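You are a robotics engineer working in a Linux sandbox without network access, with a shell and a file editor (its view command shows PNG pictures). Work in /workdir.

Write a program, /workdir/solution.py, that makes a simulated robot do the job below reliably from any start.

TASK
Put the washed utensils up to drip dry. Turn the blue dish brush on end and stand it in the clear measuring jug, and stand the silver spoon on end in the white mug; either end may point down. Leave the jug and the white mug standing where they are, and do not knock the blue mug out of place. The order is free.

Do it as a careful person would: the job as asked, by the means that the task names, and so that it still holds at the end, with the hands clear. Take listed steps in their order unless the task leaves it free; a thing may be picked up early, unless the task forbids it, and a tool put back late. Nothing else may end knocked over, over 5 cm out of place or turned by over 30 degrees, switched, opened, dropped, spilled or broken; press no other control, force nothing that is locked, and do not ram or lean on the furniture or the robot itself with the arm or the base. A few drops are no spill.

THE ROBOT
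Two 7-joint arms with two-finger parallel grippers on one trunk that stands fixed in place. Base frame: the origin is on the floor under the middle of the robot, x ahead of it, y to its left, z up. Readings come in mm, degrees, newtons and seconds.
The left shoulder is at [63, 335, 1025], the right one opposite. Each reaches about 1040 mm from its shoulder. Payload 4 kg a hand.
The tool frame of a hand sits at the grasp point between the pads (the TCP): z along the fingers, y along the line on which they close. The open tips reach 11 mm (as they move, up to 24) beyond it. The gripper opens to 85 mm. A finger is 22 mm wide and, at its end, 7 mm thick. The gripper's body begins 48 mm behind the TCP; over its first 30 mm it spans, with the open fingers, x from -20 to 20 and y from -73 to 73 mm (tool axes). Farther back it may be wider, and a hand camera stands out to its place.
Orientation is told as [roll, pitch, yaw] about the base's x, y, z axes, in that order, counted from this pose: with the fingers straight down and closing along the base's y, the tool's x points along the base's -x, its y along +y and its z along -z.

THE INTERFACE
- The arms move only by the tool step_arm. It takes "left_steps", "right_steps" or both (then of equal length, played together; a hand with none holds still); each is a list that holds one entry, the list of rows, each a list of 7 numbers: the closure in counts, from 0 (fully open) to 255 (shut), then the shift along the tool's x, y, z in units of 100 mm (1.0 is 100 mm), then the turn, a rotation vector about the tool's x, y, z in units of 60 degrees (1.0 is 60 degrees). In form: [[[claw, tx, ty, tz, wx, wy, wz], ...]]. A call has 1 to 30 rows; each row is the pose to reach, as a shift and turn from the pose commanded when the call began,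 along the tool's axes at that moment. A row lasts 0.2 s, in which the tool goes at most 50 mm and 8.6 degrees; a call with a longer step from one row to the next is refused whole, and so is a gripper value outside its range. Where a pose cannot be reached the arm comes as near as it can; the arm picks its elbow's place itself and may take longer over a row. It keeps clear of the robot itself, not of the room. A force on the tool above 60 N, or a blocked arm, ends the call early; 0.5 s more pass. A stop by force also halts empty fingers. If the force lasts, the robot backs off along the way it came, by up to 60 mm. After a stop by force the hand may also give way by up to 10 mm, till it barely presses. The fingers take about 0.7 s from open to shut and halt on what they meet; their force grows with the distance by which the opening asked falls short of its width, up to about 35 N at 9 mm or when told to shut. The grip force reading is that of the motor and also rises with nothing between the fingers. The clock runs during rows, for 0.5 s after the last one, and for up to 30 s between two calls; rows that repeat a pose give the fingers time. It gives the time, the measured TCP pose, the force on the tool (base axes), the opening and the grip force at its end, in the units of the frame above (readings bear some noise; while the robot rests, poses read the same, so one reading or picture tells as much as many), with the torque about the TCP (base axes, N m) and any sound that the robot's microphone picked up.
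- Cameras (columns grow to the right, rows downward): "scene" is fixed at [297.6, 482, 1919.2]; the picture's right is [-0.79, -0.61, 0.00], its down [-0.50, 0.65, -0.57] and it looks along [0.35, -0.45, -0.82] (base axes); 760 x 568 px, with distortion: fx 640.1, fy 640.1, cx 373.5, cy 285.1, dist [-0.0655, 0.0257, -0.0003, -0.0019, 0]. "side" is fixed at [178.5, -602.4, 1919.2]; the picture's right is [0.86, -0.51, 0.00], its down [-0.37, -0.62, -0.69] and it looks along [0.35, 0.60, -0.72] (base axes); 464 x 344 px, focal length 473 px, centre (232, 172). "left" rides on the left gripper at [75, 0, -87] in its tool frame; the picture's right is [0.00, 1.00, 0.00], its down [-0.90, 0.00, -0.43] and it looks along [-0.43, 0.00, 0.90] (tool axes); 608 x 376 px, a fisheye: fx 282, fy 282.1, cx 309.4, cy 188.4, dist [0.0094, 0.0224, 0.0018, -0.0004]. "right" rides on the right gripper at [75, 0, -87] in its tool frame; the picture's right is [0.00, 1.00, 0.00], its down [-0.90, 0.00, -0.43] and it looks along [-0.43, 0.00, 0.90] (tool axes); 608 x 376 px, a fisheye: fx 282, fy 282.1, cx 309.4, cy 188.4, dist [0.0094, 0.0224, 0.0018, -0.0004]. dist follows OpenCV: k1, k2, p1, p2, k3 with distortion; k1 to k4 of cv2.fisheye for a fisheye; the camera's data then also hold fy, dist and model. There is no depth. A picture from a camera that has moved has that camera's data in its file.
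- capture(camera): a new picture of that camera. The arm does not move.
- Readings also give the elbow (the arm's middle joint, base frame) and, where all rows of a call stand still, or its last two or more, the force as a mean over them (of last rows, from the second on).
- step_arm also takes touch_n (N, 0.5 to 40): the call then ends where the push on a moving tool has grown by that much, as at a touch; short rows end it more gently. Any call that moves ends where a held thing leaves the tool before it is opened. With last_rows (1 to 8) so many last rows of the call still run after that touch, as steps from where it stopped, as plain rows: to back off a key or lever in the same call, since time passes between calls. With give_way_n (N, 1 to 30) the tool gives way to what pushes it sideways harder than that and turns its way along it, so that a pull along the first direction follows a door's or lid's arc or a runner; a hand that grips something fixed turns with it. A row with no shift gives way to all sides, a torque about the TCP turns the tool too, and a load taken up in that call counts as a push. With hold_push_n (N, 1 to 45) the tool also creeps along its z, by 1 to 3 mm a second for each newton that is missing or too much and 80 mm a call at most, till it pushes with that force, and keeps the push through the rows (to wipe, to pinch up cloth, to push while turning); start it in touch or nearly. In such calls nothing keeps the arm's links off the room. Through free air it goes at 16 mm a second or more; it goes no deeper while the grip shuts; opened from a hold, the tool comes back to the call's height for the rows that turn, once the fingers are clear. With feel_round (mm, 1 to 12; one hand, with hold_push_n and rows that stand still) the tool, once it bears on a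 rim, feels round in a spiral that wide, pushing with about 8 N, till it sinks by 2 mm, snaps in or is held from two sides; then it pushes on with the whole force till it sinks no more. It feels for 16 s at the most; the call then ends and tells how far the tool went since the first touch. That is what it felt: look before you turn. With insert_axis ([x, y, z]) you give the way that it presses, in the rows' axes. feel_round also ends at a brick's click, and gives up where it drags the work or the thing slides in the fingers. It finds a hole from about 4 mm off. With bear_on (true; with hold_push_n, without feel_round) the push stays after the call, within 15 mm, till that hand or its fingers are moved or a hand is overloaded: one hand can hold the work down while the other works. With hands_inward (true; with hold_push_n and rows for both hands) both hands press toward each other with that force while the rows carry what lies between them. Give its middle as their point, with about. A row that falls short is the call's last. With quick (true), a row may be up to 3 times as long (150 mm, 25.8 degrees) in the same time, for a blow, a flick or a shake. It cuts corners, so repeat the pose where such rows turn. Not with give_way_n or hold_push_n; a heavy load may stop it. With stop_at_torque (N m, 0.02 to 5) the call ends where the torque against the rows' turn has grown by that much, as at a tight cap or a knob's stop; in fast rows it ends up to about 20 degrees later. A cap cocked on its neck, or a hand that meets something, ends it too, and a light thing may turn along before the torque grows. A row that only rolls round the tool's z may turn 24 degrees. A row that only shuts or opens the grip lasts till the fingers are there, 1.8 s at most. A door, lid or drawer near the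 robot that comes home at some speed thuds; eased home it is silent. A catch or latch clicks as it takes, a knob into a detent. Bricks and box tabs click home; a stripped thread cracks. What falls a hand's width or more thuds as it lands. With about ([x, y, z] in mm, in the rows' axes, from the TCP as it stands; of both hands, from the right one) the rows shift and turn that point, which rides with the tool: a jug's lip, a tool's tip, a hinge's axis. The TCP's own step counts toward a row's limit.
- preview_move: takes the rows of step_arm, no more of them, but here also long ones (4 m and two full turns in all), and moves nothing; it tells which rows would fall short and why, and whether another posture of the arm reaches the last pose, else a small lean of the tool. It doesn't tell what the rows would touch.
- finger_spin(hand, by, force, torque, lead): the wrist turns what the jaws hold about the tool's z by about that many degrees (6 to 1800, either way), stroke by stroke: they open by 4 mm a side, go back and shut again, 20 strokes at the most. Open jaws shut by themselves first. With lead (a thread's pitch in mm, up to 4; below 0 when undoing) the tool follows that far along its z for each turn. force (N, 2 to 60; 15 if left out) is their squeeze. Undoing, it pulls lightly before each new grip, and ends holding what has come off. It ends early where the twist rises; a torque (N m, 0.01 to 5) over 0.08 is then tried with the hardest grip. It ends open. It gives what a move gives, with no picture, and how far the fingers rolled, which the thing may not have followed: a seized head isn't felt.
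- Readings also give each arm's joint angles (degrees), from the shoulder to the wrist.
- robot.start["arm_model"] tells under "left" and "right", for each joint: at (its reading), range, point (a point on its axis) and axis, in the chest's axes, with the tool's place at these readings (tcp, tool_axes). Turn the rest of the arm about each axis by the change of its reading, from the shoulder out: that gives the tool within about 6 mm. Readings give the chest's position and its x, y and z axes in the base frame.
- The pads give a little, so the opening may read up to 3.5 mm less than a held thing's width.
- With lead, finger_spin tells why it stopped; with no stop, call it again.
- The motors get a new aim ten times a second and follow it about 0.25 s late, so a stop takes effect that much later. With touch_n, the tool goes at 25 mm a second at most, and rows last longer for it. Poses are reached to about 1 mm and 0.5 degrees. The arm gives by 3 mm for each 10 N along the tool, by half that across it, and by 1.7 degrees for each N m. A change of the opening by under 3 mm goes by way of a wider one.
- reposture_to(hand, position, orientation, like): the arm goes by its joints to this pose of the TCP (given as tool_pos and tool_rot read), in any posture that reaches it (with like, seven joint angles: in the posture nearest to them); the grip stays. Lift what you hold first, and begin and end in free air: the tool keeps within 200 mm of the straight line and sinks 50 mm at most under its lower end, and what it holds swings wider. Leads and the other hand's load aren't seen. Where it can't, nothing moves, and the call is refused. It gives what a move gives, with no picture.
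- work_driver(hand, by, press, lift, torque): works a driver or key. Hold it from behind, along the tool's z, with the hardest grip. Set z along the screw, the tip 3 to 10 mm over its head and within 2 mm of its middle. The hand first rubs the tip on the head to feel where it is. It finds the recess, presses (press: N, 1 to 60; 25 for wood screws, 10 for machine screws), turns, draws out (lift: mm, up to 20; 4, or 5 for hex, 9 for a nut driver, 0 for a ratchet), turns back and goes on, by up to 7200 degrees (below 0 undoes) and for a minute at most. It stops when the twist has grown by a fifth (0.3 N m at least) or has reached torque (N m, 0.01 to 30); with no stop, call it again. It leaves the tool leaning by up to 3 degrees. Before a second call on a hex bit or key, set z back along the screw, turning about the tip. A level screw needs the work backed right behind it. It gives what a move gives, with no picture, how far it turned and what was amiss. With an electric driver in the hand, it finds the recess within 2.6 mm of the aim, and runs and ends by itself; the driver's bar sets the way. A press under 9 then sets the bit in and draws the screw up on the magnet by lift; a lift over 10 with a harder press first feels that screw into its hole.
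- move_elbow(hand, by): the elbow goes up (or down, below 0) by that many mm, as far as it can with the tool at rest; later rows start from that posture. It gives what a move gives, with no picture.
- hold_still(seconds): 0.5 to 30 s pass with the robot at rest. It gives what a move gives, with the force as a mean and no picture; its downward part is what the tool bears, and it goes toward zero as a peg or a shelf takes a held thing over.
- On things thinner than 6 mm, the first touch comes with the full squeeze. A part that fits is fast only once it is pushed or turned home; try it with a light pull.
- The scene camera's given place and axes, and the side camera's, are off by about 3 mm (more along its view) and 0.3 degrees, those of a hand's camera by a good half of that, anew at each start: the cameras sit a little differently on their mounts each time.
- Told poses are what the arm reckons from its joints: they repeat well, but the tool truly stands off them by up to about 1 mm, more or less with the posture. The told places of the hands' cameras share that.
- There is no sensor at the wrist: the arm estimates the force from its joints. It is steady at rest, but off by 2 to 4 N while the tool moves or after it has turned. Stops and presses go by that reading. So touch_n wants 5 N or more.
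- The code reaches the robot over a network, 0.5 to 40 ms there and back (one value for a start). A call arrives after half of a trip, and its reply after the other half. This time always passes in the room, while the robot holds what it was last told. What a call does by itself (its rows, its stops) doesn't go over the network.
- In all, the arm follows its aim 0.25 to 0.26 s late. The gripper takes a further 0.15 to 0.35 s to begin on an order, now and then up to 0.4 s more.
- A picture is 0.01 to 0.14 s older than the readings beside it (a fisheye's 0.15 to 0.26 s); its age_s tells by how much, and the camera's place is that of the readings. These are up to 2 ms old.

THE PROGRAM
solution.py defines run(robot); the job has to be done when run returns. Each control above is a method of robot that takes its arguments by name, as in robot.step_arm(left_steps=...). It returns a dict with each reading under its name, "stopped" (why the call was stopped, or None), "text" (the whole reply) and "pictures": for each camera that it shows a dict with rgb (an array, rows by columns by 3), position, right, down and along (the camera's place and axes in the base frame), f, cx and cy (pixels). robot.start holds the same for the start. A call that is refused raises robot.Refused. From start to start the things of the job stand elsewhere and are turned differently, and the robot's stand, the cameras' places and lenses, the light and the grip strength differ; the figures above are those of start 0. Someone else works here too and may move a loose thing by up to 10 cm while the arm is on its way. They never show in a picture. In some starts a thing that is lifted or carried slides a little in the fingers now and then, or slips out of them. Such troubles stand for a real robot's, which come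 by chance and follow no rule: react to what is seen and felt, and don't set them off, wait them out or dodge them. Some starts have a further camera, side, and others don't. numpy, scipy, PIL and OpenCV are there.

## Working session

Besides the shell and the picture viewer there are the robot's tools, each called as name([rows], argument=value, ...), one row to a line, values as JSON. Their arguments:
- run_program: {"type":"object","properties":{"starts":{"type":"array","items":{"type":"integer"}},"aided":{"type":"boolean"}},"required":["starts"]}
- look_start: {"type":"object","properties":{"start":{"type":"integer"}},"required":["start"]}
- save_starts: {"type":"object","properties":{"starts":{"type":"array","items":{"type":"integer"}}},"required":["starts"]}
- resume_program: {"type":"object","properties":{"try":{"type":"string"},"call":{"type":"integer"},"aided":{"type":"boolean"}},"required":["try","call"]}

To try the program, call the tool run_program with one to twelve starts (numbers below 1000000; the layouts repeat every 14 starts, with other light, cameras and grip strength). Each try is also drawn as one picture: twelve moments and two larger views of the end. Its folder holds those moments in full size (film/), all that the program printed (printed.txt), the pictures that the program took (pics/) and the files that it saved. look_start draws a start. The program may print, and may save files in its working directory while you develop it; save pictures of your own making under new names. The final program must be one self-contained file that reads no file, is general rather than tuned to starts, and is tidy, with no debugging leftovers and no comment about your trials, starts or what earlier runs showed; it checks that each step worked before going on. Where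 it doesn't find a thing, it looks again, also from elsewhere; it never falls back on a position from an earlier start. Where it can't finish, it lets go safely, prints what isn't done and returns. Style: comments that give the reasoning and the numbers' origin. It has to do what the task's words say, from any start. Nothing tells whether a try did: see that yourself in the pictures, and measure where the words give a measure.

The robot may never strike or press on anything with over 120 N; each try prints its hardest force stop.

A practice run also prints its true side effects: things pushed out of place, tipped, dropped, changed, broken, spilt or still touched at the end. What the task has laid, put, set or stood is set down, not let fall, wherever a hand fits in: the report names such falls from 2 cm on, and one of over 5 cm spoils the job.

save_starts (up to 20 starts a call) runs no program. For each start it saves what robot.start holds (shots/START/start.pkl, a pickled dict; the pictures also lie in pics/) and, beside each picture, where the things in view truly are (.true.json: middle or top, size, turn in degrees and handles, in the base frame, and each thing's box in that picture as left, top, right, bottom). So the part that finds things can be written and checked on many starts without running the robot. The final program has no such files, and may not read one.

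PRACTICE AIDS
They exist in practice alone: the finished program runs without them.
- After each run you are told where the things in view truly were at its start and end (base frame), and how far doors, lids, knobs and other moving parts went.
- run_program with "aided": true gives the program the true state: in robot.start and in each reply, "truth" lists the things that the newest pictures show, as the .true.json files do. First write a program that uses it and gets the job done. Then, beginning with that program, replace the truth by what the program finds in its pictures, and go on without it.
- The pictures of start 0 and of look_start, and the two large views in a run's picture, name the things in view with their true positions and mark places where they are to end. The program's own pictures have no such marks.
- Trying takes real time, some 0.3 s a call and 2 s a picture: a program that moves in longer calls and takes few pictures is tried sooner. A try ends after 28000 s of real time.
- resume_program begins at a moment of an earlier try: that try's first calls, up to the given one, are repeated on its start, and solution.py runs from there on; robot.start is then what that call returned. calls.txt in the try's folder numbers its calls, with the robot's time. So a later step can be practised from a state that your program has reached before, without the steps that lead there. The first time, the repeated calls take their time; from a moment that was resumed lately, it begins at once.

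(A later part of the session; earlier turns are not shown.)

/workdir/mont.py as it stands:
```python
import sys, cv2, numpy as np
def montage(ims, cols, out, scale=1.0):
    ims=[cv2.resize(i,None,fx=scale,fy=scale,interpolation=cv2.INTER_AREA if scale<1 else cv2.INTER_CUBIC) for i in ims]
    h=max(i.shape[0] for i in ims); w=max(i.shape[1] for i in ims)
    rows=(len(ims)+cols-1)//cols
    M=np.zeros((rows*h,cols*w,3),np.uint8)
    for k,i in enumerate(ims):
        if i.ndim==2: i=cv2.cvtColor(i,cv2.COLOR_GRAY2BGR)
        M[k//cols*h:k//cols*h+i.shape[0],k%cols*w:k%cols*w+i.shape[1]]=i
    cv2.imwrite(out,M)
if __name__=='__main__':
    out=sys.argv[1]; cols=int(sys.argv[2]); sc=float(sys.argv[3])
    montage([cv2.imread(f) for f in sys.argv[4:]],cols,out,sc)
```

```bash
cd /workdir; python3 -c "
import pickle, json, glob
for i in range(9,20):
    s=pickle.load(open(f'shots/{i}/start.pkl','rb'))
    print(i, s['left_tool_pos'], s['right_tool_pos'], list(s['pictures']), s['pictures']['scene']['position'], s['chest position'])
    seen={}
    for f in glob.glob(f'shots/{i}/pics/*.true.json'):
        for t in json.load(open(f))['things']:
            seen[(t['name'],tuple(t.get('centre',[])))]=t
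    for k in sorted(seen):
        t=seen[k]
        if 'size' in t: print('    ',t['name'],t['centre'],t['size'],t['yaw'])
        else: print('    ',t)
"
```

```text
9 [318.5, 331.5, 1245.9] [374.2, -335.5, 1129.5] ['scene', 'right', 'left', 'side'] [1130.3  -12.7 1940.1] [0.0, -0.1, 1024.8]
     dish brush [567.0, 377.0, 930.0] [250.0, 50.0, 39.0] 177.0
     kettle [383.0, 590.0, 1024.0] [219.0, 156.0, 196.0] 0.0
     kettle base [352.0, 590.0, 921.0] [179.0, 179.0, 23.0] 0.0
     {'name': 'kettle lid', 'centre': [355.0, 591.0, 1125.0], 'handles': [[339.0, 590.0, 1148.0]], 'moves': 'turns', 'axis': [0.0, 1.0, 0.0], 'pivot': [414.0, 590.0, 1125.0], 'now': -0.0, 'shut_open': [0.0, 82.0], 'box': [507, 156, 588, 251]}
     {'name': 'kettle switch', 'centre': [407.0, 493.0, 948.0], 'handles': [[410.0, 489.0, 952.0]], 'moves': 'turns', 'axis': [0.87, 0.5, 0.0], 'pivot': [388.0, 527.0, 948.0], 'now': 0.0, 'shut_open': [0.0, 14.0], 'box': [405, 165, 436, 188]}
     measuring jug [695.0, 723.0, 982.0] [173.0, 120.0, 145.0] 171.0
     mug [308.0, 318.0, 957.0] [116.0, 78.0, 95.0] 153.0
     mug [456.0, 256.0, 957.0] [116.0, 78.0, 95.0] 69.0
     spoon [635.0, 202.0, 919.0] [189.0, 39.0, 18.0] 12.0
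10 [345.2, 150.1, 1246.5] [361.2, -104.2, 1245.9] ['scene', 'right', 'left', 'side'] [ 801.9  749.5 1784.6] [0.0, -0.0, 1025.0]
     dish brush [612.0, -20.0, 930.0] [250.0, 50.0, 39.0] -90.0
     measuring jug [957.0, -76.0, 982.0] [173.0, 120.0, 145.0] 148.0
     mug [535.0, 389.0, 957.0] [116.0, 78.0, 95.0] -167.0
     mug [541.0, 220.0, 957.0] [116.0, 78.0, 95.0] 18.0
     spoon [519.0, -42.0, 919.0] [189.0, 39.0, 18.0] 113.0
11 [349.4, 140.3, 1246.4] [320.3, -196.3, 1246.6] ['scene', 'right', 'left', 'side'] [ 535.2 -518.  1734.2] [-0.0, 0.1, 1024.7]
     dish brush [680.0, -28.0, 930.0] [250.0, 50.0, 39.0] -90.0
     measuring jug [793.0, -76.0, 982.0] [173.0, 120.0, 145.0] 96.0
     mug [537.0, 153.0, 957.0] [116.0, 78.0, 95.0] -72.0
     mug [614.0, 313.0, 957.0] [116.0, 78.0, 95.0] 130.0
     spoon [609.0, -129.0, 919.0] [189.0, 39.0, 18.0] -83.0
12 [354.2, 126.6, 1246.0] [342.6, -156.8, 1246.1] ['scene', 'right', 'left', 'side'] [ 606.  -532.3 1765. ] [-0.0, -0.0, 1024.9]
     dish brush [686.0, -133.0, 931.0] [250.0, 50.0, 39.0] 112.0
     measuring jug [891.0, -164.0, 982.0] [173.0, 120.0, 145.0] -17.0
     mug [543.0, 110.0, 957.0] [116.0, 78.0, 95.0] -60.0
     mug [618.0, 315.0, 957.0] [116.0, 78.0, 95.0] 150.0
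     spoon [535.0, -92.0, 919.0] [189.0, 39.0, 18.0] -108.0
13 [342.8, 155.0, 1246.0] [357.4, -117.6, 1246.7] ['scene', 'right', 'left', 'side'] [ 605.3 -575.  1667.8] [0.1, -0.1, 1024.8]
     dish brush [680.0, 22.0, 930.0] [250.0, 50.0, 39.0] -90.0
     measuring jug [932.0, -105.0, 982.0] [173.0, 120.0, 145.0] -154.0
     mug [581.0, 186.0, 957.0] [116.0, 78.0, 95.0] -175.0
     mug [627.0, 393.0, 957.0] [116.0, 78.0, 95.0] -70.0
     spoon [544.0, -34.0, 919.0] [189.0, 39.0, 18.0] 69.0
14 [356.7, 118.9, 1246.1] [314.2, -571.1, 1245.9] ['scene', 'right', 'left', 'side'] [ 426.3 -706.  1940. ] [-0.1, -0.1, 1024.8]
     dish brush [774.0, -145.0, 930.0] [250.0, 50.0, 39.0] -151.0
     measuring jug [835.0, 17.0, 982.0] [173.0, 120.0, 145.0] 180.0
     mug [590.0, 177.0, 957.0] [116.0, 78.0, 95.0] -60.0
     mug [614.0, 316.0, 957.0] [116.0, 78.0, 95.0] -18.0
     spoon [516.0, -35.0, 919.0] [189.0, 39.0, 18.0] -66.0
15 [364.9, 89.9, 1246.0] [342.4, -158.2, 1269.3] ['scene', 'right', 'left', 'side'] [ 165.8  536.5 1559.3] [0.0, 0.1, 1024.7]
     dish brush [639.0, -120.0, 930.0] [250.0, 50.0, 39.0] -90.0
     measuring jug [808.0, -64.0, 982.0] [173.0, 120.0, 145.0] -28.0
     mug [523.0, 36.0, 957.0] [116.0, 78.0, 95.0] -69.0
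     mug [595.0, 183.0, 957.0] [116.0, 78.0, 95.0] 9.0
     spoon [544.0, -182.0, 919.0] [189.0, 39.0, 18.0] 69.0
16 [360.3, 106.0, 1246.3] [342.6, -154.5, 1246.1] ['scene', 'right', 'left', 'side'] [ 952.1  598.1 1592.8] [-0.1, 0.0, 1024.9]
     dish brush [648.0, 58.0, 930.0] [250.0, 50.0, 39.0] -82.0
     measuring jug [859.0, -160.0, 982.0] [173.0, 120.0, 145.0] -104.0
     mug [522.0, 68.0, 957.0] [116.0, 78.0, 95.0] 54.0
     mug [533.0, 224.0, 957.0] [116.0, 78.0, 95.0] -90.0
     spoon [538.0, -262.0, 919.0] [189.0, 39.0, 18.0] 88.0
17 [359.9, 109.8, 1246.4] [326.1, -187.2, 1270.7] ['scene', 'right', 'left', 'side'] [ 634.9  519.4 1875.8] [0.1, 0.0, 1024.9]
     dish brush [616.0, -120.0, 930.0] [250.0, 50.0, 39.0] -90.0
     measuring jug [946.0, -172.0, 982.0] [173.0, 120.0, 145.0] -64.0
     mug [519.0, 133.0, 957.0] [116.0, 78.0, 95.0] -102.0
     mug [561.0, 300.0, 957.0] [116.0, 78.0, 95.0] 10.0
     spoon [541.0, -235.0, 919.0] [189.0, 39.0, 18.0] 88.0
18 [350.2, 137.8, 1246.0] [337.3, -165.5, 1245.9] ['scene', 'right', 'left', 'side'] [ 764.4 -461.9 1826.3] [0.1, 0.1, 1024.7]
     dish brush [662.0, -77.0, 930.0] [250.0, 50.0, 39.0] -93.0
     measuring jug [859.0, -78.0, 982.0] [173.0, 120.0, 145.0] 160.0
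     mug [552.0, 60.0, 957.0] [116.0, 78.0, 95.0] -60.0
     mug [612.0, 283.0, 957.0] [116.0, 78.0, 95.0] -107.0
     spoon [548.0, -177.0, 919.0] [189.0, 39.0, 18.0] 98.0
19 [336.8, 167.3, 1245.9] [337.9, -165.8, 1246.1] ['scene', 'right', 'left', 'side'] [ 823.  -502.5 1683.8] [-0.0, 0.1, 1024.9]
     dish brush [646.0, -9.0, 930.0] [250.0, 50.0, 39.0] 91.0
     measuring jug [805.0, -11.0, 982.0] [173.0, 120.0, 145.0] 75.0
     mug [520.0, 81.0, 957.0] [116.0, 78.0, 95.0] 160.0
     mug [562.0, 345.0, 957.0] [116.0, 78.0, 95.0] 4.0
     spoon [539.0, -107.0, 919.0] [189.0, 39.0, 18.0] 77.0
```

look_start(start=9)

```text
time: 0.0
left_tool_pos: [318.5, 331.5, 1245.9]
left_tool_rot: [0.0, 0.0, 0.0]
left_contact_force: [0.0, 0.0, 0.0]
left_wrist_torque: [0.0, 0.0, 0.0]
left_gripper_width: 85.2
left_finger_force: 0.0
left_joint angles: [99.7, -25.1, 55.4, 75.4, 23.1, 117.5, 144.1]
left_elbow: [97.0, 500.0, 1408.2]
right_tool_pos: [374.2, -335.5, 1129.5]
right_tool_rot: [0.0, -0.2, 0.1]
right_contact_force: [0.0, 0.0, 0.0]
right_wrist_torque: [0.0, 0.0, 0.0]
right_gripper_width: 85.2
right_finger_force: 0.1
right_joint angles: [104.6, -28.0, 69.8, 92.8, 26.5, 96.7, 146.2]
right_elbow: [118.1, -513.9, 1399.2]
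chest position: [0.0, -0.1, 1024.8]
chest axes: [[1.0, 0.0, 0.0], [0.0, 1.0, 0.0], [0.0, 0.0, 1.0]]
pictures: runs/002_start9/pics/000_scene.png, runs/002_start9/pics/000_right.png, runs/002_start9/pics/000_left.png, runs/002_start9/pics/000_side.png
```

```bash
cd /workdir; python3 mont.py v/a.png 2 1.2 runs/002_start9/pics/000_{scene,left,right,side}.png; python3 mont.py v/b.png 3 1 shots/{1,2,3,5,7,8,10,11,12}/pics/000_left.png
```

```text
(no output)
```

View /workdir/v/a.png

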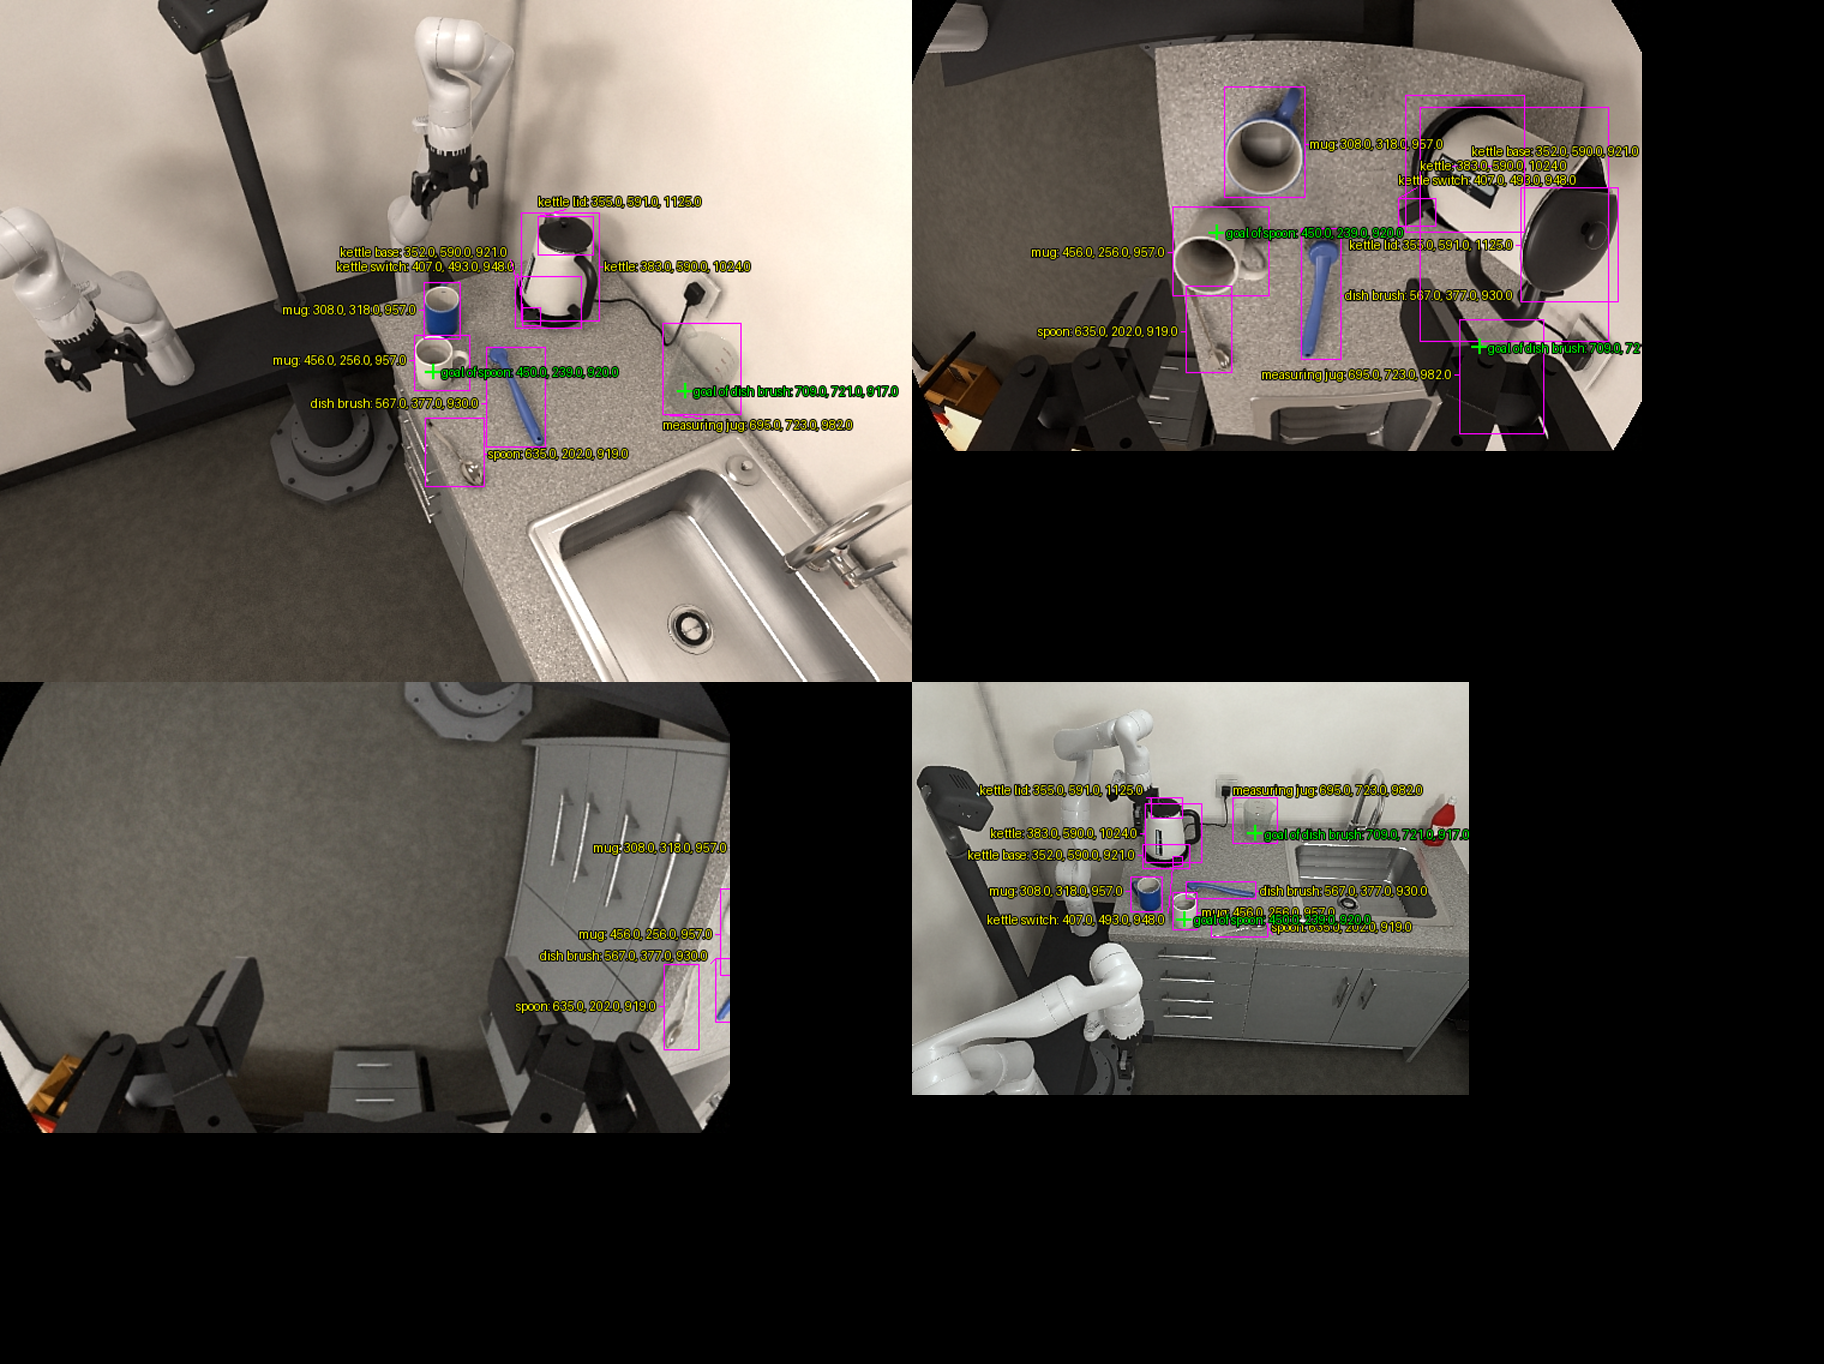

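View /workdir/v/b.png

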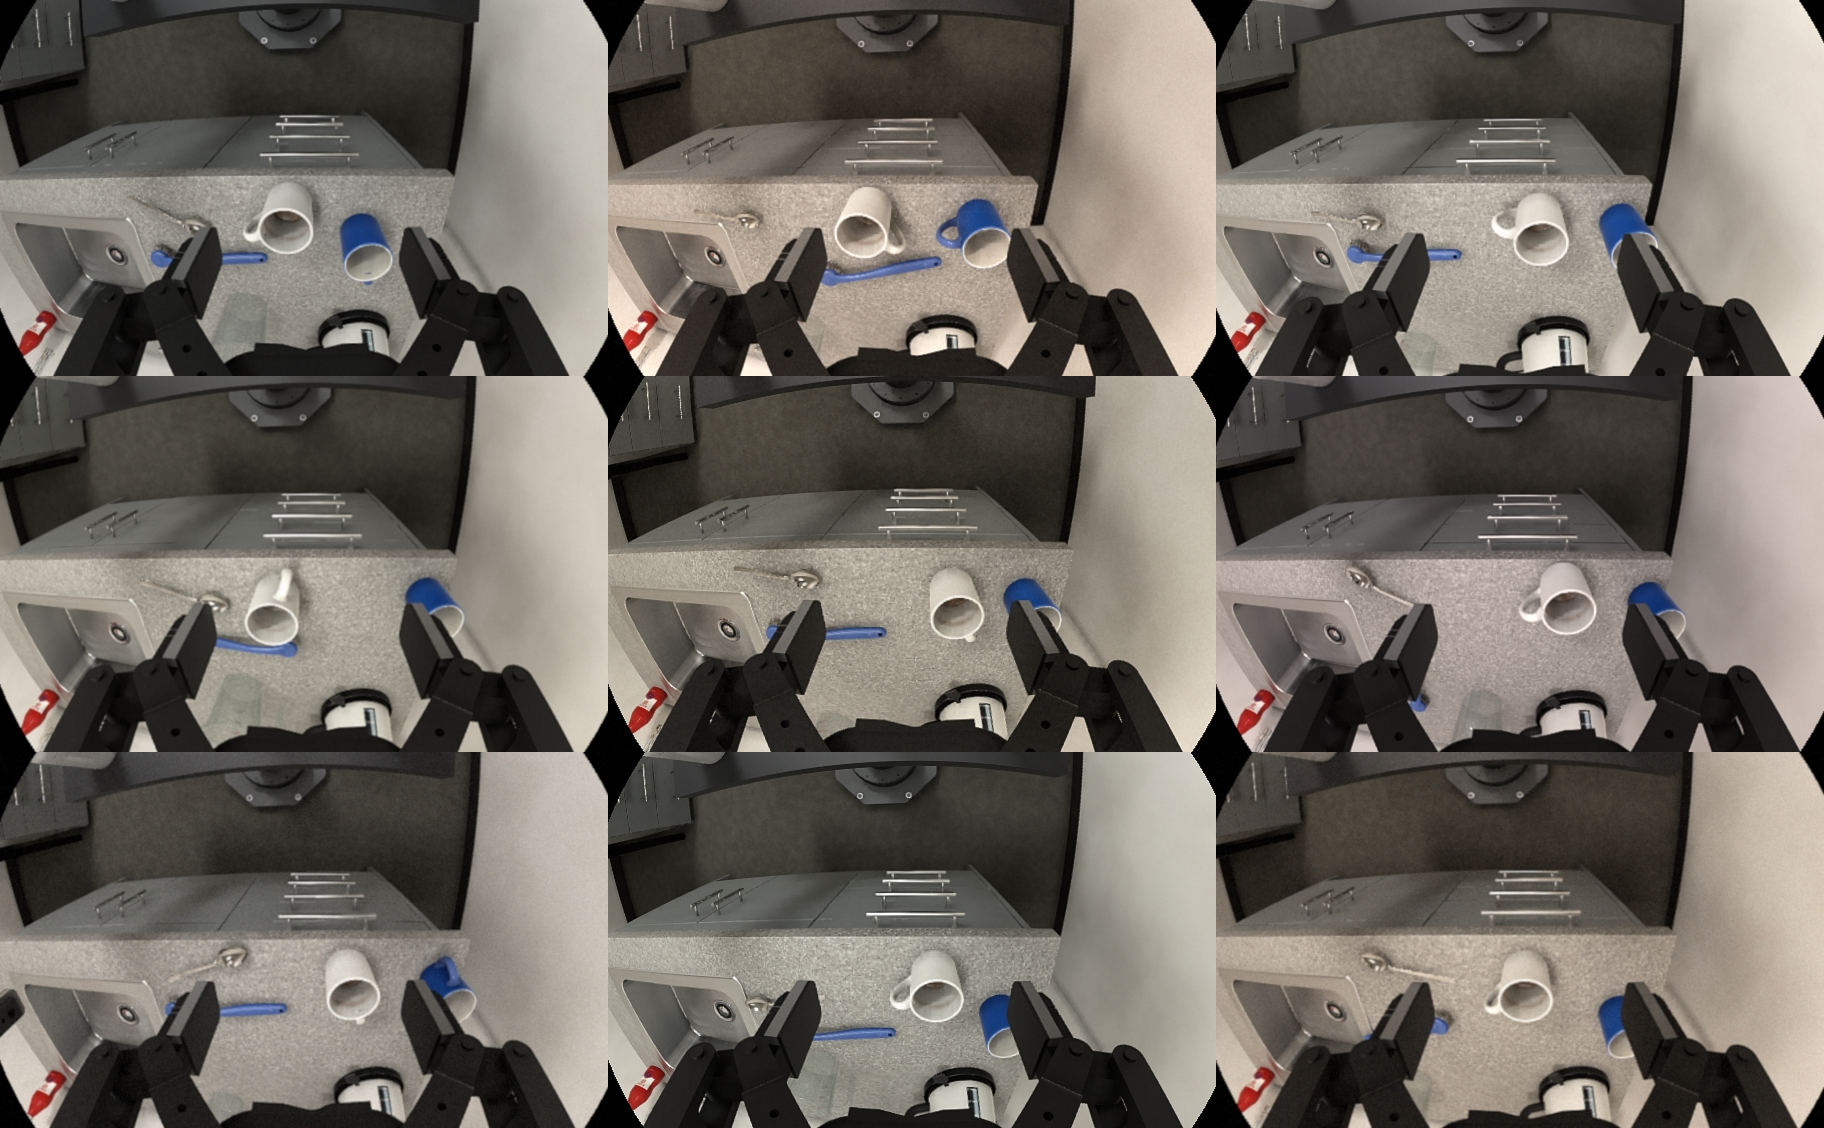

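```bash
cd /workdir; cat > base.py <<'E'
import numpy as np, cv2, pickle, time
from scipy.spatial.transform import Rotation as Rot
R0=np.diag([-1.,1.,-1.])
def rot_from_rpy(r): return Rot.from_euler('xyz',r,degrees=True).as_matrix()@R0
def rpy_from_rot(R): return Rot.from_matrix(R@R0.T).as_euler('xyz',degrees=True)
def unit(v): v=np.asarray(v,float); return v/np.linalg.norm(v)
def frame(z,x):
    z=unit(z); x=np.asarray(x,float); x=unit(x-z*(x@z)); return np.column_stack([x,np.cross(z,x),z])
class Cam:
    def __init__(s,p):
        s.rgb=p.get('rgb'); s.pos=np.array(p['position'],float); s.R=np.array([p['right'],p['down'],p['along']],float)
        s.f=np.array([p['f'],p.get('fy',p['f'])]); s.c=np.array([p['cx'],p['cy']]); s.model=p.get('model'); s.k=np.array(p.get('dist',np.zeros(5)),float)
    def project(s,P):
        q=(np.asarray(P,float)-s.pos)@s.R.T; x,y,z=q[...,0],q[...,1],q[...,2]; k=s.k
        if s.model=='fisheye':
            r=np.hypot(x,y)+1e-9; t=np.arctan2(r,z); t2=t*t
            g=t*(1+t2*(k[0]+t2*(k[1]+t2*(k[2]+t2*k[3]))))/r
            uv=np.stack([x*g,y*g],-1); bad=t>1.25
        else:
            zz=np.maximum(z,1e-6); x=x/zz;y=y/zz; r2=x*x+y*y; g=1+r2*(k[0]+r2*(k[1]+r2*k[4]))
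            uv=np.stack([x*g+2*k[2]*x*y+k[3]*(r2+2*x*x),y*g+k[2]*(r2+2*y*y)+2*k[3]*x*y],-1); bad=r2>1.5
        uv=uv*s.f+s.c; uv[bad]=-1e4; return uv
    def ortho(s,x0,x1,y0,y1,z,res,img=None):
        X,Y=np.meshgrid(np.arange(x0,x1,res),np.arange(y1,y0,-res))
        uv=s.project(np.stack([X,Y,np.full(X.shape,z)],-1)).astype(np.float32)
        return cv2.remap(s.rgb if img is None else img,uv[...,0],uv[...,1],cv2.INTER_LINEAR)
class H:
    def __init__(s,robot,hand):
        s.r=robot; s.h=hand; s.last=robot.start
        s.p=np.array(robot.start[hand+'_tool_pos']); s.R=rot_from_rpy(robot.start[hand+'_tool_rot']); s.claw=0
    def go(s,p,R=None,step=45,**kw):
        R=s.R if R is None else R; p=np.array(p,float)
        d=s.R.T@(p-s.p); w=Rot.from_matrix(s.R.T@R).as_rotvec(degrees=True)
        n=int(max(1,np.ceil(np.linalg.norm(d)/step),np.ceil(np.linalg.norm(w)/8)))
        rows=[[s.claw,*(d*i/n/100),*(w*i/n/60)] for i in range(1,n+1)]
        r=s.r.step_arm(**{s.h+'_steps':[[[float(v) for v in x] for x in rows]]},**kw)
        s.last=r; s.p=p; s.R=R
        if r['stopped']: s.sync()
        return r
    def sync(s):
        s.p=np.array(s.last[s.h+'_tool_pos']); s.R=rot_from_rpy(s.last[s.h+'_tool_rot'])
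E
cat base.py > solution.py; cat >> solution.py <<'E'
def run(robot):
    L=H(robot,'left'); Rr=H(robot,'right')
    print([m for m in dir(robot) if not m.startswith('_')])
    def cap(c):
        t=time.time(); r=robot.capture(camera=c); print('cap',c,time.time()-t,list(r),r.get('time')); return r
    look=frame([np.sin(.445),0,-np.cos(.445)],[-1,0,0])
    rows=[[0,0,0,0,0,0,0.5],[0,-9,0,0,0,0,0]]
    r=robot.preview_move(left_steps=[rows]); print(r)
    t=time.time(); r=L.go([600,100,1250]); print(time.time()-t,r['text'],list(r),list(r['pictures']))
    cap('left')
    r=L.go([720,50,1200]); print(r['text']); cap('left')
    r=L.go([750,-60,1130]); print(r['text']); cap('left')
    r=L.go([560,-60,1020]); print(r['text']); cap('left')
    r=L.go([500,100,1250]); print(r['text']); cap('left')
    r=Rr.go([560,-150,1250]); cap('right')
    r=Rr.go([480,-150,1330],frame([0,1,-.4],[0,0,-1])); print(r['text']);cap('right');cap('scene')
    r=robot.reposture_to(hand='left',position=[500,100,1250],orientation=[0,0,90]); print(r['text']); L.last=r; L.sync(); cap('right')
    L.claw=255; r=L.go(L.p); print(r['text']);cap('left');cap('right')
E
```

```text
(no output)
```

run_program(starts=[1], aided=true)

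```text
start 1: the program crashed; ended at 13 s after 17 calls; force stops 0; side effects: none; picture: runs/003_start1/film.png
truly, at the start (base frame, mm): dish brush middle [639.0, -120.0, 930.0], turned -90.0 degrees; measuring jug middle [808.0, -64.0, 982.0], turned -28.0 degrees; spoon middle [544.0, -182.0, 919.0], turned 69.0 degrees; mug middle [523.0, 36.0, 957.0], turned -69.0 degrees; mug middle [595.0, 183.0, 957.0], turned 9.0 degrees
truly, at the end (base frame, mm): dish brush middle [639.0, -120.0, 930.0], turned -90.0 degrees; measuring jug middle [808.0, -64.0, 982.0], turned -28.0 degrees; spoon middle [544.0, -182.0, 919.0], turned 69.0 degrees; mug middle [523.0, 36.0, 957.0], turned -69.0 degrees; mug middle [595.0, 183.0, 957.0], turned 9.0 degrees
truly, parts that move: kettle switch turns from 0 (shut) to 14 (open) degrees: 0 at the start, 0 to 0 on the way, 0 at the end; kettle lid turns from 0 (shut) to 82 (open) degrees: -0 at the start, -0 to -0 on the way, -0 at the end
]
left_tool_rot: [-0.6, -0.9, 0.0]
left_contact_force: [1.2, -0.9, -0.9]
left_wrist_torque: [0.32, 0.28, -0.06]
left_gripper_width: 85.2
left_finger_force: 0.0
left_joint angles: [38.6, -0.9, -7.0, 63.7, 0.1, 116.1, 134.4]
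left_elbow: [58.2, 339.0, 1445.1]
right_tool_pos: [323.1, -191.8, 1246.1]
right_tool_rot: [0.0, 0.0, 0.0]
right_contact_force: [-0.2, -0.4, -0.8]
right_wrist_torque: [0.2, -0.17, -0.1]
right_gripper_width: 85.2
right_finger_force: 0.1
right_joint angles: [27.3, 0.4, -0.2, 69.1, 0.0, 110.5, 152.5]
right_elbow: [65.1, -333.0, 1445.9]
left joints allow a turn about the tool's z of: [40.0, -310.0]
chest position: [0.0, 0.0, 1024.7]
chest axes: [[1.0, 0.0, -0.0001], [0.0, 1.0, 0.0], [0.0001, 0.0, 1.0]]
cap left 1.4901974201202393 ['stopped', 'text', 'taken', 'truth', 'pictures'] None
cap right 1.3522236347198486 ['stopped', 'text', 'taken', 'truth', 'pictures'] None
time: 13.2
left_tool_pos: [253.5, 129.5, 1279.9]
left_tool_rot: [-0.4, -0.8, 0.0]
left_contact_force: [-0.3, 0.3, 1.7]
left_wrist_torque: [0.06, 0.06, 0.03]
left_gripper_width: 85.2
left_finger_force: 0.1
left_joint angles: [38.8, -0.6, -7.2, 63.3, 0.3, 116.4, 134.2]
left_elbow: [60.1, 336.9, 1446.1]
right_tool_pos: [395.9, -165.5, 1326.6]
right_tool_rot: [-0.4, -68.5, 90.2]
right_contact_force: [0.4, -1.6, -3.5]
right_wrist_torque: [0.46, -0.07, -0.16]
right_gripper_width: 85.2
right_finger_force: 0.1
right_joint angles: [-23.7, 75.4, -171.6, 84.7, 63.7, 100.0, 175.0]
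right_elbow: [424.9, -510.0, 1132.1]
right joints allow a turn about the tool's z of: [360.0, 0.0]
chest position: [-0.1, 0.0, 1024.7]
chest axes: [[1.0, 0.0, 0.0], [0.0, 1.0, 0.0], [0.0, 0.0, 1.0]]
cap right 1.9293808937072754 ['stopped', 'text', 'taken', 'truth', 'pictures'] None
cap scene 1.1064891815185547 ['stopped', 'text', 'taken', 'truth', 'pictures'] None
Traceback (most recent call last):
  File "solution.py", line 58, in run
    r=robot.reposture_to(hand='left',position=[500,100,1250],orientation=[0,0,90]); print(r['text']); L.last=r; L.sync(); cap('right')
Refused: it found no way there; nothing moved
```

```bash
cd /workdir; ls runs/003_start1 runs/003_start1/pics; cat runs/003_start1/calls.txt | cut -c1-200; grep -v -E "^(right_|chest|left_wrist|left_finger|left_gripper)" runs/003_start1/printed.txt | cut -c1-900 | head -70
```

```text
runs/003_start1:
calls.txt
film
film.png
pics
printed.txt
solution.py

runs/003_start1/pics:
000_left.json
000_left.png
000_right.json
000_right.png
000_scene.json
000_scene.png
000_side.json
000_side.png
003_left.json
003_left.png
005_left.json
005_left.png
007_left.json
007_left.png
010_left.json
010_left.png
012_left.json
012_left.png
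014_right.json
014_right.png
017_right.json
017_right.png
018_scene.json
018_scene.png
1 0.1 s preview_move
2 1.2 s step_arm
3 1.3 s capture
4 2.2 s step_arm
5 2.2 s capture
6 3.4 s step_arm
7 3.4 s capture
8 5.3 s step_arm
9 5.3 s capture
10 7.2 s step_arm
11 7.3 s capture
12 8.6 s step_arm
13 8.7 s capture
14 13.2 s step_arm
15 13.2 s capture
16 13.3 s capture
['Refused', 'start']
{'stopped': None, 'text': 'left hand would fall short: row 2 (row 2: joint 6, 7 at its end (1 is at the shoulder); short by 821.0 mm and 28.0 degrees; no clear posture reaches the last pose from here)', 'left hand would fall short': 'row 2 (row 2: joint 6, 7 at its end (1 is at the shoulder); short by 821.0 mm and 28.0 degrees; no clear posture reaches the last pose from here)', 'truth': [{'name': 'dish brush', 'centre': [639.0, -120.0, 930.0], 'size': [250.0, 50.0, 39.0], 'yaw': -90.0, 'tilt': 0, 'foot_top_z': [910.0, 949.0], 'handles': [[638.0, -55.0, 923.0]]}, {'name': 'measuring jug', 'centre': [808.0, -64.0, 982.0], 'size': [173.0, 120.0, 145.0], 'yaw': -28.0, 'tilt': 0, 'foot_top_z': [910.0, 1055.0], 'handles': [[879.0, -102.0, 990.0]]}, {'name': 'spoon', 'centre': [544.0, -182.0, 919.0], 'size': [189.0, 39.0, 18.0], 'yaw': 69.0, 'tilt': 0, 'foot_top_z': [910.0, 928.0], 'handles': 
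0.9557936191558838 time: 1.2
left_tool_pos: [443.8, 92.0, 1246.5]
left_tool_rot: [0.0, -0.4, 0.0]
left_contact_force: [-0.4, 0.3, -0.1]
left_joint angles: [30.3, 24.2, -3.5, 37.9, 1.9, 117.6, 147.4]
left_elbow: [211.9, 247.9, 1409.2]
left hand out of reach, approached as far as the arm can: row 3 (row 3: joint 6 at its end (1 is at the shoulder); short by 40.0 mm and 0.0 degrees)
left joints allow a turn about the tool's z of: [30.0, -330.0]
cap left 1.46553635597229 ['stopped', 'text', 'taken', 'truth', 'pictures'] None
time: 2.2
left_tool_pos: [474.4, 79.9, 1233.1]
left_tool_rot: [-0.5, -0.4, 0.0]
left_contact_force: [-1.4, 1.2, 1.5]
left_joint angles: [29.6, 29.2, -3.5, 32.3, 1.8, 118.0, 148.2]
left_elbow: [241.0, 232.9, 1391.9]
left hand out of reach, approached as far as the arm can: row 2 (row 2: joint 6 at its end (1 is at the shoulder); short by 34.0 mm and 0.0 degrees)
left joints allow a turn about the tool's z of: [30.0, -330.0]
cap left 1.3162221908569336 ['stopped', 'text', 'taken', 'truth', 'pictures'] None
time: 3.4
left_tool_pos: [504.4, -31.6, 1164.2]
left_tool_rot: [-0.2, -0.8, 0.1]
left_contact_force: [-2.5, 0.4, 0.9]
left_joint angles: [38.5, 43.6, -3.6, 19.3, 3.1, 116.4, 140.2]
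left_elbow: [290.1, 154.0, 1330.1]
left joints allow a turn about the tool's z of: [30.0, -320.0]
cap left 1.6389226913452148 ['stopped', 'text', 'taken', 'truth', 'pictures'] None
time: 5.3
left_tool_pos: [316.5, -31.2, 1052.2]
left_tool_rot: [-0.4, -1.0, 0.1]
left_contact_force: [-1.5, 0.0, 0.2]
left_joint angles: [48.2, 18.5, -9.5, 83.4, 3.7, 77.6, 122.0]
left_elbow: [152.0, 234.9, 1424.1]
left joints allow a turn about the tool's z of: [60.0, -330.0]
cap left 1.9665625095367432 ['stopped', 'text', 'taken', 'truth', 'pictures'] None
time: 7.2
left_tool_pos: [253.5, 130.6, 1279.8]
left_tool_rot: [-0.6, -0.9, 0.0]
left_contact_force: [1.2, -0.9, -0.9]
left_joint angles: [38.6, -0.9, -7.0, 63.7, 0.1, 116.1, 134.4]
left_elbow: [58.2, 339.0, 1445.1]
left joints allow a turn about the tool's z of: [40.0, -310.0]
cap left 1.4901974201202393 ['stopped', 'text', 'taken', 'truth', 'pictures'] None
cap right 1.3522236347198486 ['stopped', 'text', 'taken', 'truth', 'pictures'] None
time: 13.2
left_tool_pos: [253.5, 129.5, 1279.9]
left_tool_rot: [-0.4, -0.8, 0.0]
left_contact_force: [-0.3, 0.3, 1.7]
left_joint angles: [38.8, -0.6, -7.2, 63.3, 0.3, 116.4, 134.2]
left_elbow: [60.1, 336.9, 1446.1]
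right joints allow a turn about the tool's z of: [360.0, 0.0]
cap right 1.9293808937072754 ['stopped', 'text', 'taken', 'truth', 'pictures'] None
cap scene 1.1064891815185547 ['stopped', 'text', 'taken', 'truth', 'pictures'] None
Traceback (most recent call last):
  File "solution.py", line 58, in run
    r=robot.reposture_to(hand='left',position=[500,100,1250],orientation=[0,0,90]); print(r['text']); L.last=r; L.sync(); cap('right')
Refused: it found no way there; nothing moved
```

```bash
cd /workdir; cat >> base.py <<'E'
CAM_AT=np.array([75.,0,-87]); CAM_R=np.array([[0,1,0],[-.902,0,-.431],[-.431,0,.902]])
def skew(a): return np.array([[0,-a[2],a[1]],[a[2],0,-a[0]],[-a[1],a[0],0]])
class Kin:
    def __init__(s,start,hand):
        m=start['arm_model'][hand]; C=np.array(start['chest axes']).T; c=np.array(start['chest position'])
        s.at=np.radians(m['at']); s.lo,s.hi=np.radians(m['range']).T
        s.pt=np.array(m['point'])@C.T+c; s.ax=np.array([unit(a) for a in m['axis']])@C.T
        s.tcp=C@m['tcp']+c; s.R=C@np.array(m['tool_axes']).T
        s.K=np.array([skew(a) for a in s.ax]); s.K2=s.K@s.K
    def fk(s,q):
        d=np.atleast_2d(q)-s.at; n=len(d); R=np.tile(np.eye(3),(n,1,1)); t=np.zeros((n,3)); P=np.empty((n,7,3)); A=np.empty((n,7,3))
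        for i in range(7):
            P[:,i]=R@s.pt[i]+t; A[:,i]=R@s.ax[i]
            R=R@(np.eye(3)+np.sin(d[:,i,None,None])*s.K[i]+(1-np.cos(d[:,i,None,None]))*s.K2[i])
            t=P[:,i]-R@s.pt[i]
        return R@s.tcp+t,R@s.R,P,A
    def ik(s,p,R,q,it=60,bias=0.1):
        q=np.array(np.atleast_2d(q)); mid=(s.lo+s.hi)/2; half=(s.hi-s.lo)/2
        for k in range(it):
            t,Rt,P,A=s.fk(q)
            e=np.concatenate([(p-t)/300,Rot.from_matrix(R@Rt.transpose(0,2,1)).as_rotvec()],1)
            e*=np.minimum(1,.4/(np.linalg.norm(e,axis=1,keepdims=True)+1e-9))
            J=np.concatenate([np.cross(A,t[:,None]-P)/300,A],2).transpose(0,2,1)
            Ji=J.transpose(0,2,1)@np.linalg.inv(J@J.transpose(0,2,1)+2e-3*np.eye(6))
            g=-((q-mid)/half)**5*1.5
            g[:,:3]+=np.cross(A[:,:3],P[:,3:4]-P[:,:3])[...,2]/420
            g*=bias if k<it-8 else 0
            q+=g+(Ji@(e-(J@g[...,None])[...,0])[...,None])[...,0]
            q=np.clip(q,s.lo+.03,s.hi-.03)
        t,Rt,P,A=s.fk(q)
        err=np.linalg.norm(p-t,axis=1)+300*Rot.from_matrix(R@Rt.transpose(0,2,1)).magnitude()
        return q,err
def cam_pose(eye,at,up):
    a=unit(np.array(at,float)-eye); up=np.array(up,float); dn=-unit(up-a*(up@a)); Rc=np.array([np.cross(dn,a),dn,a])
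    U,_,V=np.linalg.svd(Rc.T@CAM_R); R=U@V
    return np.array(eye,float)-R@CAM_AT,R
def repost(robot,h,K,p,R,seed=None):
    q0=np.radians(h.last[h.h+'_joint angles']); rng=np.random.default_rng(0)
    seeds=np.vstack([q0,q0+rng.normal(0,1,(30,7))*[.5,.3,.5,.3,1,.5,2]]); seeds=np.clip(seeds,K.lo,K.hi)
    q,err=K.ik(np.array(p,float),R,seeds,80)
    c=err*10+np.abs(q-q0).sum(1)*.3-K.fk(q)[2][:,3,2]/50+3*(np.abs((q-(K.lo+K.hi)/2)/((K.hi-K.lo)/2))**6).sum(1); i=np.argmin(c)
    try:
        r=robot.reposture_to(hand=h.h,position=[float(v) for v in p],orientation=[float(v) for v in rpy_from_rot(R)],like=[float(v) for v in np.degrees(q[i])])
    except robot.Refused as e:
        print('refused',e,np.round(p),np.degrees(q[i]).round(),err[i]); return None
    h.last=r; h.p=np.array(p,float); h.R=R
    qq=r[h.h+'_joint angles']
    print(h.h,'t',r['time'],'want',np.degrees(q[i]).round(),'err %.1f'%err[i],'got',np.round(qq),'dp',(np.array(r[h.h+'_tool_pos'])-p).round(1),'fk',(K.fk(np.radians(qq))[0][0]-r[h.h+'_tool_pos']).round(1),r['stopped'])
    return r
E
cat base.py > solution.py; cat >> solution.py <<'E'
def run(robot):
    L=H(robot,'left'); Rr=H(robot,'right'); KL=Kin(robot.start,'left'); KR=Kin(robot.start,'right')
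    T={t['name']:t for t in robot.start['truth']}
    def cap(c): return robot.capture(camera=c)
    j=np.array(T['measuring jug']['centre']); sp=np.array(T['spoon']['centre']); b=np.array(T['dish brush']['centre'])
    repost(robot,Rr,KR,*cam_pose([560,-330,1380],[720,-120,910],[1,.3,0])); cap('right')
    repost(robot,L,KL,*cam_pose([560,230,1380],[720,60,910],[1,-.3,0])); cap('left'); cap('scene')
    repost(robot,Rr,KR,*cam_pose(j+[-120,-60,280],j,[1,.3,0])); cap('right')
    repost(robot,Rr,KR,*cam_pose(j+[-250,-60,200],j,[1,.3,1])); cap('right')
    repost(robot,Rr,KR,*cam_pose(sp+[0,-20,240],sp,[1,.3,0])); cap('right')
    repost(robot,Rr,KR,*cam_pose(b+[0,-20,240],b,[1,.3,0])); cap('right')
    repost(robot,Rr,KR,[500,-150,1250],frame([1,0,-.0],[0,0,1])); 
    repost(robot,L,KL,*cam_pose([400,280,1250],[400,-150,1250],[0,0,1])); r=cap('left')
    Rr.claw=255; r=Rr.go(Rr.p); print(r['text']); cap('right'); cap('left')
    repost(robot,Rr,KR,[500,-150,1250],frame([1,0,-.0],[0,1,0])); cap('left')
    Rr.claw=0; r=Rr.go(Rr.p); cap('left')
E
```

```text
(no output)
```

run_program(starts=[1], aided=true)

```text
start 1: the program ran to its end; ended at 43 s after 23 calls; force stops 0; side effects: none; picture: runs/004_start1/film.png
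truly, at the start (base frame, mm): dish brush middle [639.0, -120.0, 930.0], turned -90.0 degrees; measuring jug middle [808.0, -64.0, 982.0], turned -28.0 degrees; spoon middle [544.0, -182.0, 919.0], turned 69.0 degrees; mug middle [523.0, 36.0, 957.0], turned -69.0 degrees; mug middle [595.0, 183.0, 957.0], turned 9.0 degrees
truly, at the end (base frame, mm): dish brush middle [639.0, -120.0, 930.0], turned -90.0 degrees; measuring jug middle [808.0, -64.0, 982.0], turned -28.0 degrees; spoon middle [544.0, -182.0, 919.0], turned 69.0 degrees; mug middle [523.0, 36.0, 957.0], turned -69.0 degrees; mug middle [595.0, 183.0, 957.0], turned 9.0 degrees; kettle lid middle [891.0, 194.0, 1125.0], turned to -0.0 degrees (shut 0.0, open 82.0); kettle switch middle [794.0, 142.0, 948.0], turned to 0.0 degrees (shut 0.0, open 14.0); kettle middle [890.0, 166.0, 1024.0], turned -90.0 degrees
truly, parts that move: kettle lid turns from 0 (shut) to 82 (open) degrees: -0 at the start, -0 to -0 on the way, -0 at the end; kettle switch turns from 0 (shut) to 14 (open) degrees: 0 at the start, 0 to 0 on the way, 0 at the end
right t 6.7 want [-17.  -0.   0.  86. -42.  62.  35.] err 0.0 got [  3.  -1.  20.  87. -42.  61.  35.] dp [ 0.6 -0.1 -0.1] fk [-0.2 -0.4 -0.4] None
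left t 13.8 want [  0.  -2.  -3.  87. -26.  51.  16.] err 0.0 got [ 13.  -2.  10.  87. -24.  51.  15.] dp [ 0.2 -0.2  0. ] fk [-0.   0.3 -0.2] None
right t 16.6 want [ 31.  19.  18.  86. -21.  26.  13.] err 0.0 got [ 31.  19.  18.  86. -21.  26.  13.] dp [ 0.2 -0.1  0.1] fk [ 0.3 -0.5  0. ] None
right t 21.1 want [ 32.  19.   5. 128. -17. -46.   9.] err 0.0 got [ 31.  19.   5. 128. -16. -46.   9.] dp [0.4 0.1 0.4] fk [-0.4 -0.2  0. ] None
right t 26.3 want [ 18.   6.   7. 107. -11.  42.  11.] err 0.0 got [ 20.   6.   9. 107. -11.  41.  12.] dp [-0.1  0.4  0.5] fk [ 0.4 -0.6 -0.1] None
right t 27.9 want [22. 19.  7. 87. -9. 47.  5.] err 0.0 got [ 23.  19.   8.  87. -10.  47.   5.] dp [-0.1 -0.2 -0.9] fk [-0.2 -0.   0.1] None
solution.py:102: UserWarning: Gimbal lock detected. Setting third angle to zero since it is not possible to uniquely determine all angles.
  repost(robot,Rr,KR,[500,-150,1250],frame([1,0,-.0],[0,0,1]));
right t 34.2 want [ 33.  -3. -20. 131. -65. -61.  45.] err 0.0 got [ 38.  -3. -16. 131. -65. -62.  45.] dp [-0.6  0.5  0. ] fk [-0.1 -0.4  0.4] None
refused it found no way there; nothing moved [ 400.  169. 1220.] [-54.  47. -52. 121. -75.  87. 148.] 1.0312224198220904e-12
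time: 35.8
left_tool_pos: [566.4, 199.3, 1269.5]
left_tool_rot: [20.1, 46.1, 178.0]
left_contact_force: [-1.0, 0.5, 3.5]
left_mean force: [-0.37, 0.32, 3.22]
left_wrist_torque: [0.07, 0.6, -0.74]
left_gripper_width: 85.2
left_finger_force: 0.1
left_joint angles: [12.9, -1.9, 9.5, 87.2, -24.6, 51.0, 15.3]
left_elbow: [48.9, 338.0, 1445.0]
right_tool_pos: [499.7, -150.4, 1250.0]
right_tool_rot: [160.4, 90.0, -19.7]
right_contact_force: [3.0, -2.1, -3.1]
right_mean force: [2.68, -1.93, -3.19]
right_wrist_torque: [0.03, -0.41, 0.31]
right_gripper_width: 0.0
right_finger_force: 26.3
right_joint angles: [37.5, -3.0, -15.4, 131.4, -65.2, -61.5, 44.8]
right_elbow: [45.2, -349.0, 1444.9]
right joints allow a turn about the tool's z of: [220.0, -130.0]
chest position: [-0.1, 0.0, 1024.7]
chest axes: [[1.0, 0.0, 0.0], [0.0, 1.0, 0.0], [0.0, 0.0, 1.0]]
right t 41.2 want [ 36.  -3. -17. 131. -65. -61. 135.] err 0.0 got [ 35.  -3. -18. 131. -66. -61. 135.] dp [0.1 0.3 0.2] fk [ 0.  -0.7 -0.2] None
```

```bash
cd /workdir; ls runs/004_start1/pics/*.png; python3 mont.py v/a.png 3 1 $(ls runs/004_start1/pics/*.png | grep -v 000_ | grep -v scene | head -9)
```

```text
runs/004_start1/pics/000_left.png
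runs/004_start1/pics/000_right.png
runs/004_start1/pics/000_scene.png
runs/004_start1/pics/000_side.png
runs/004_start1/pics/003_right.png
runs/004_start1/pics/006_left.png
runs/004_start1/pics/007_scene.png
runs/004_start1/pics/009_right.png
runs/004_start1/pics/012_right.png
runs/004_start1/pics/015_right.png
runs/004_start1/pics/017_right.png
runs/004_start1/pics/021_left.png
runs/004_start1/pics/023_right.png
runs/004_start1/pics/024_left.png
runs/004_start1/pics/027_left.png
runs/004_start1/pics/029_left.png
```

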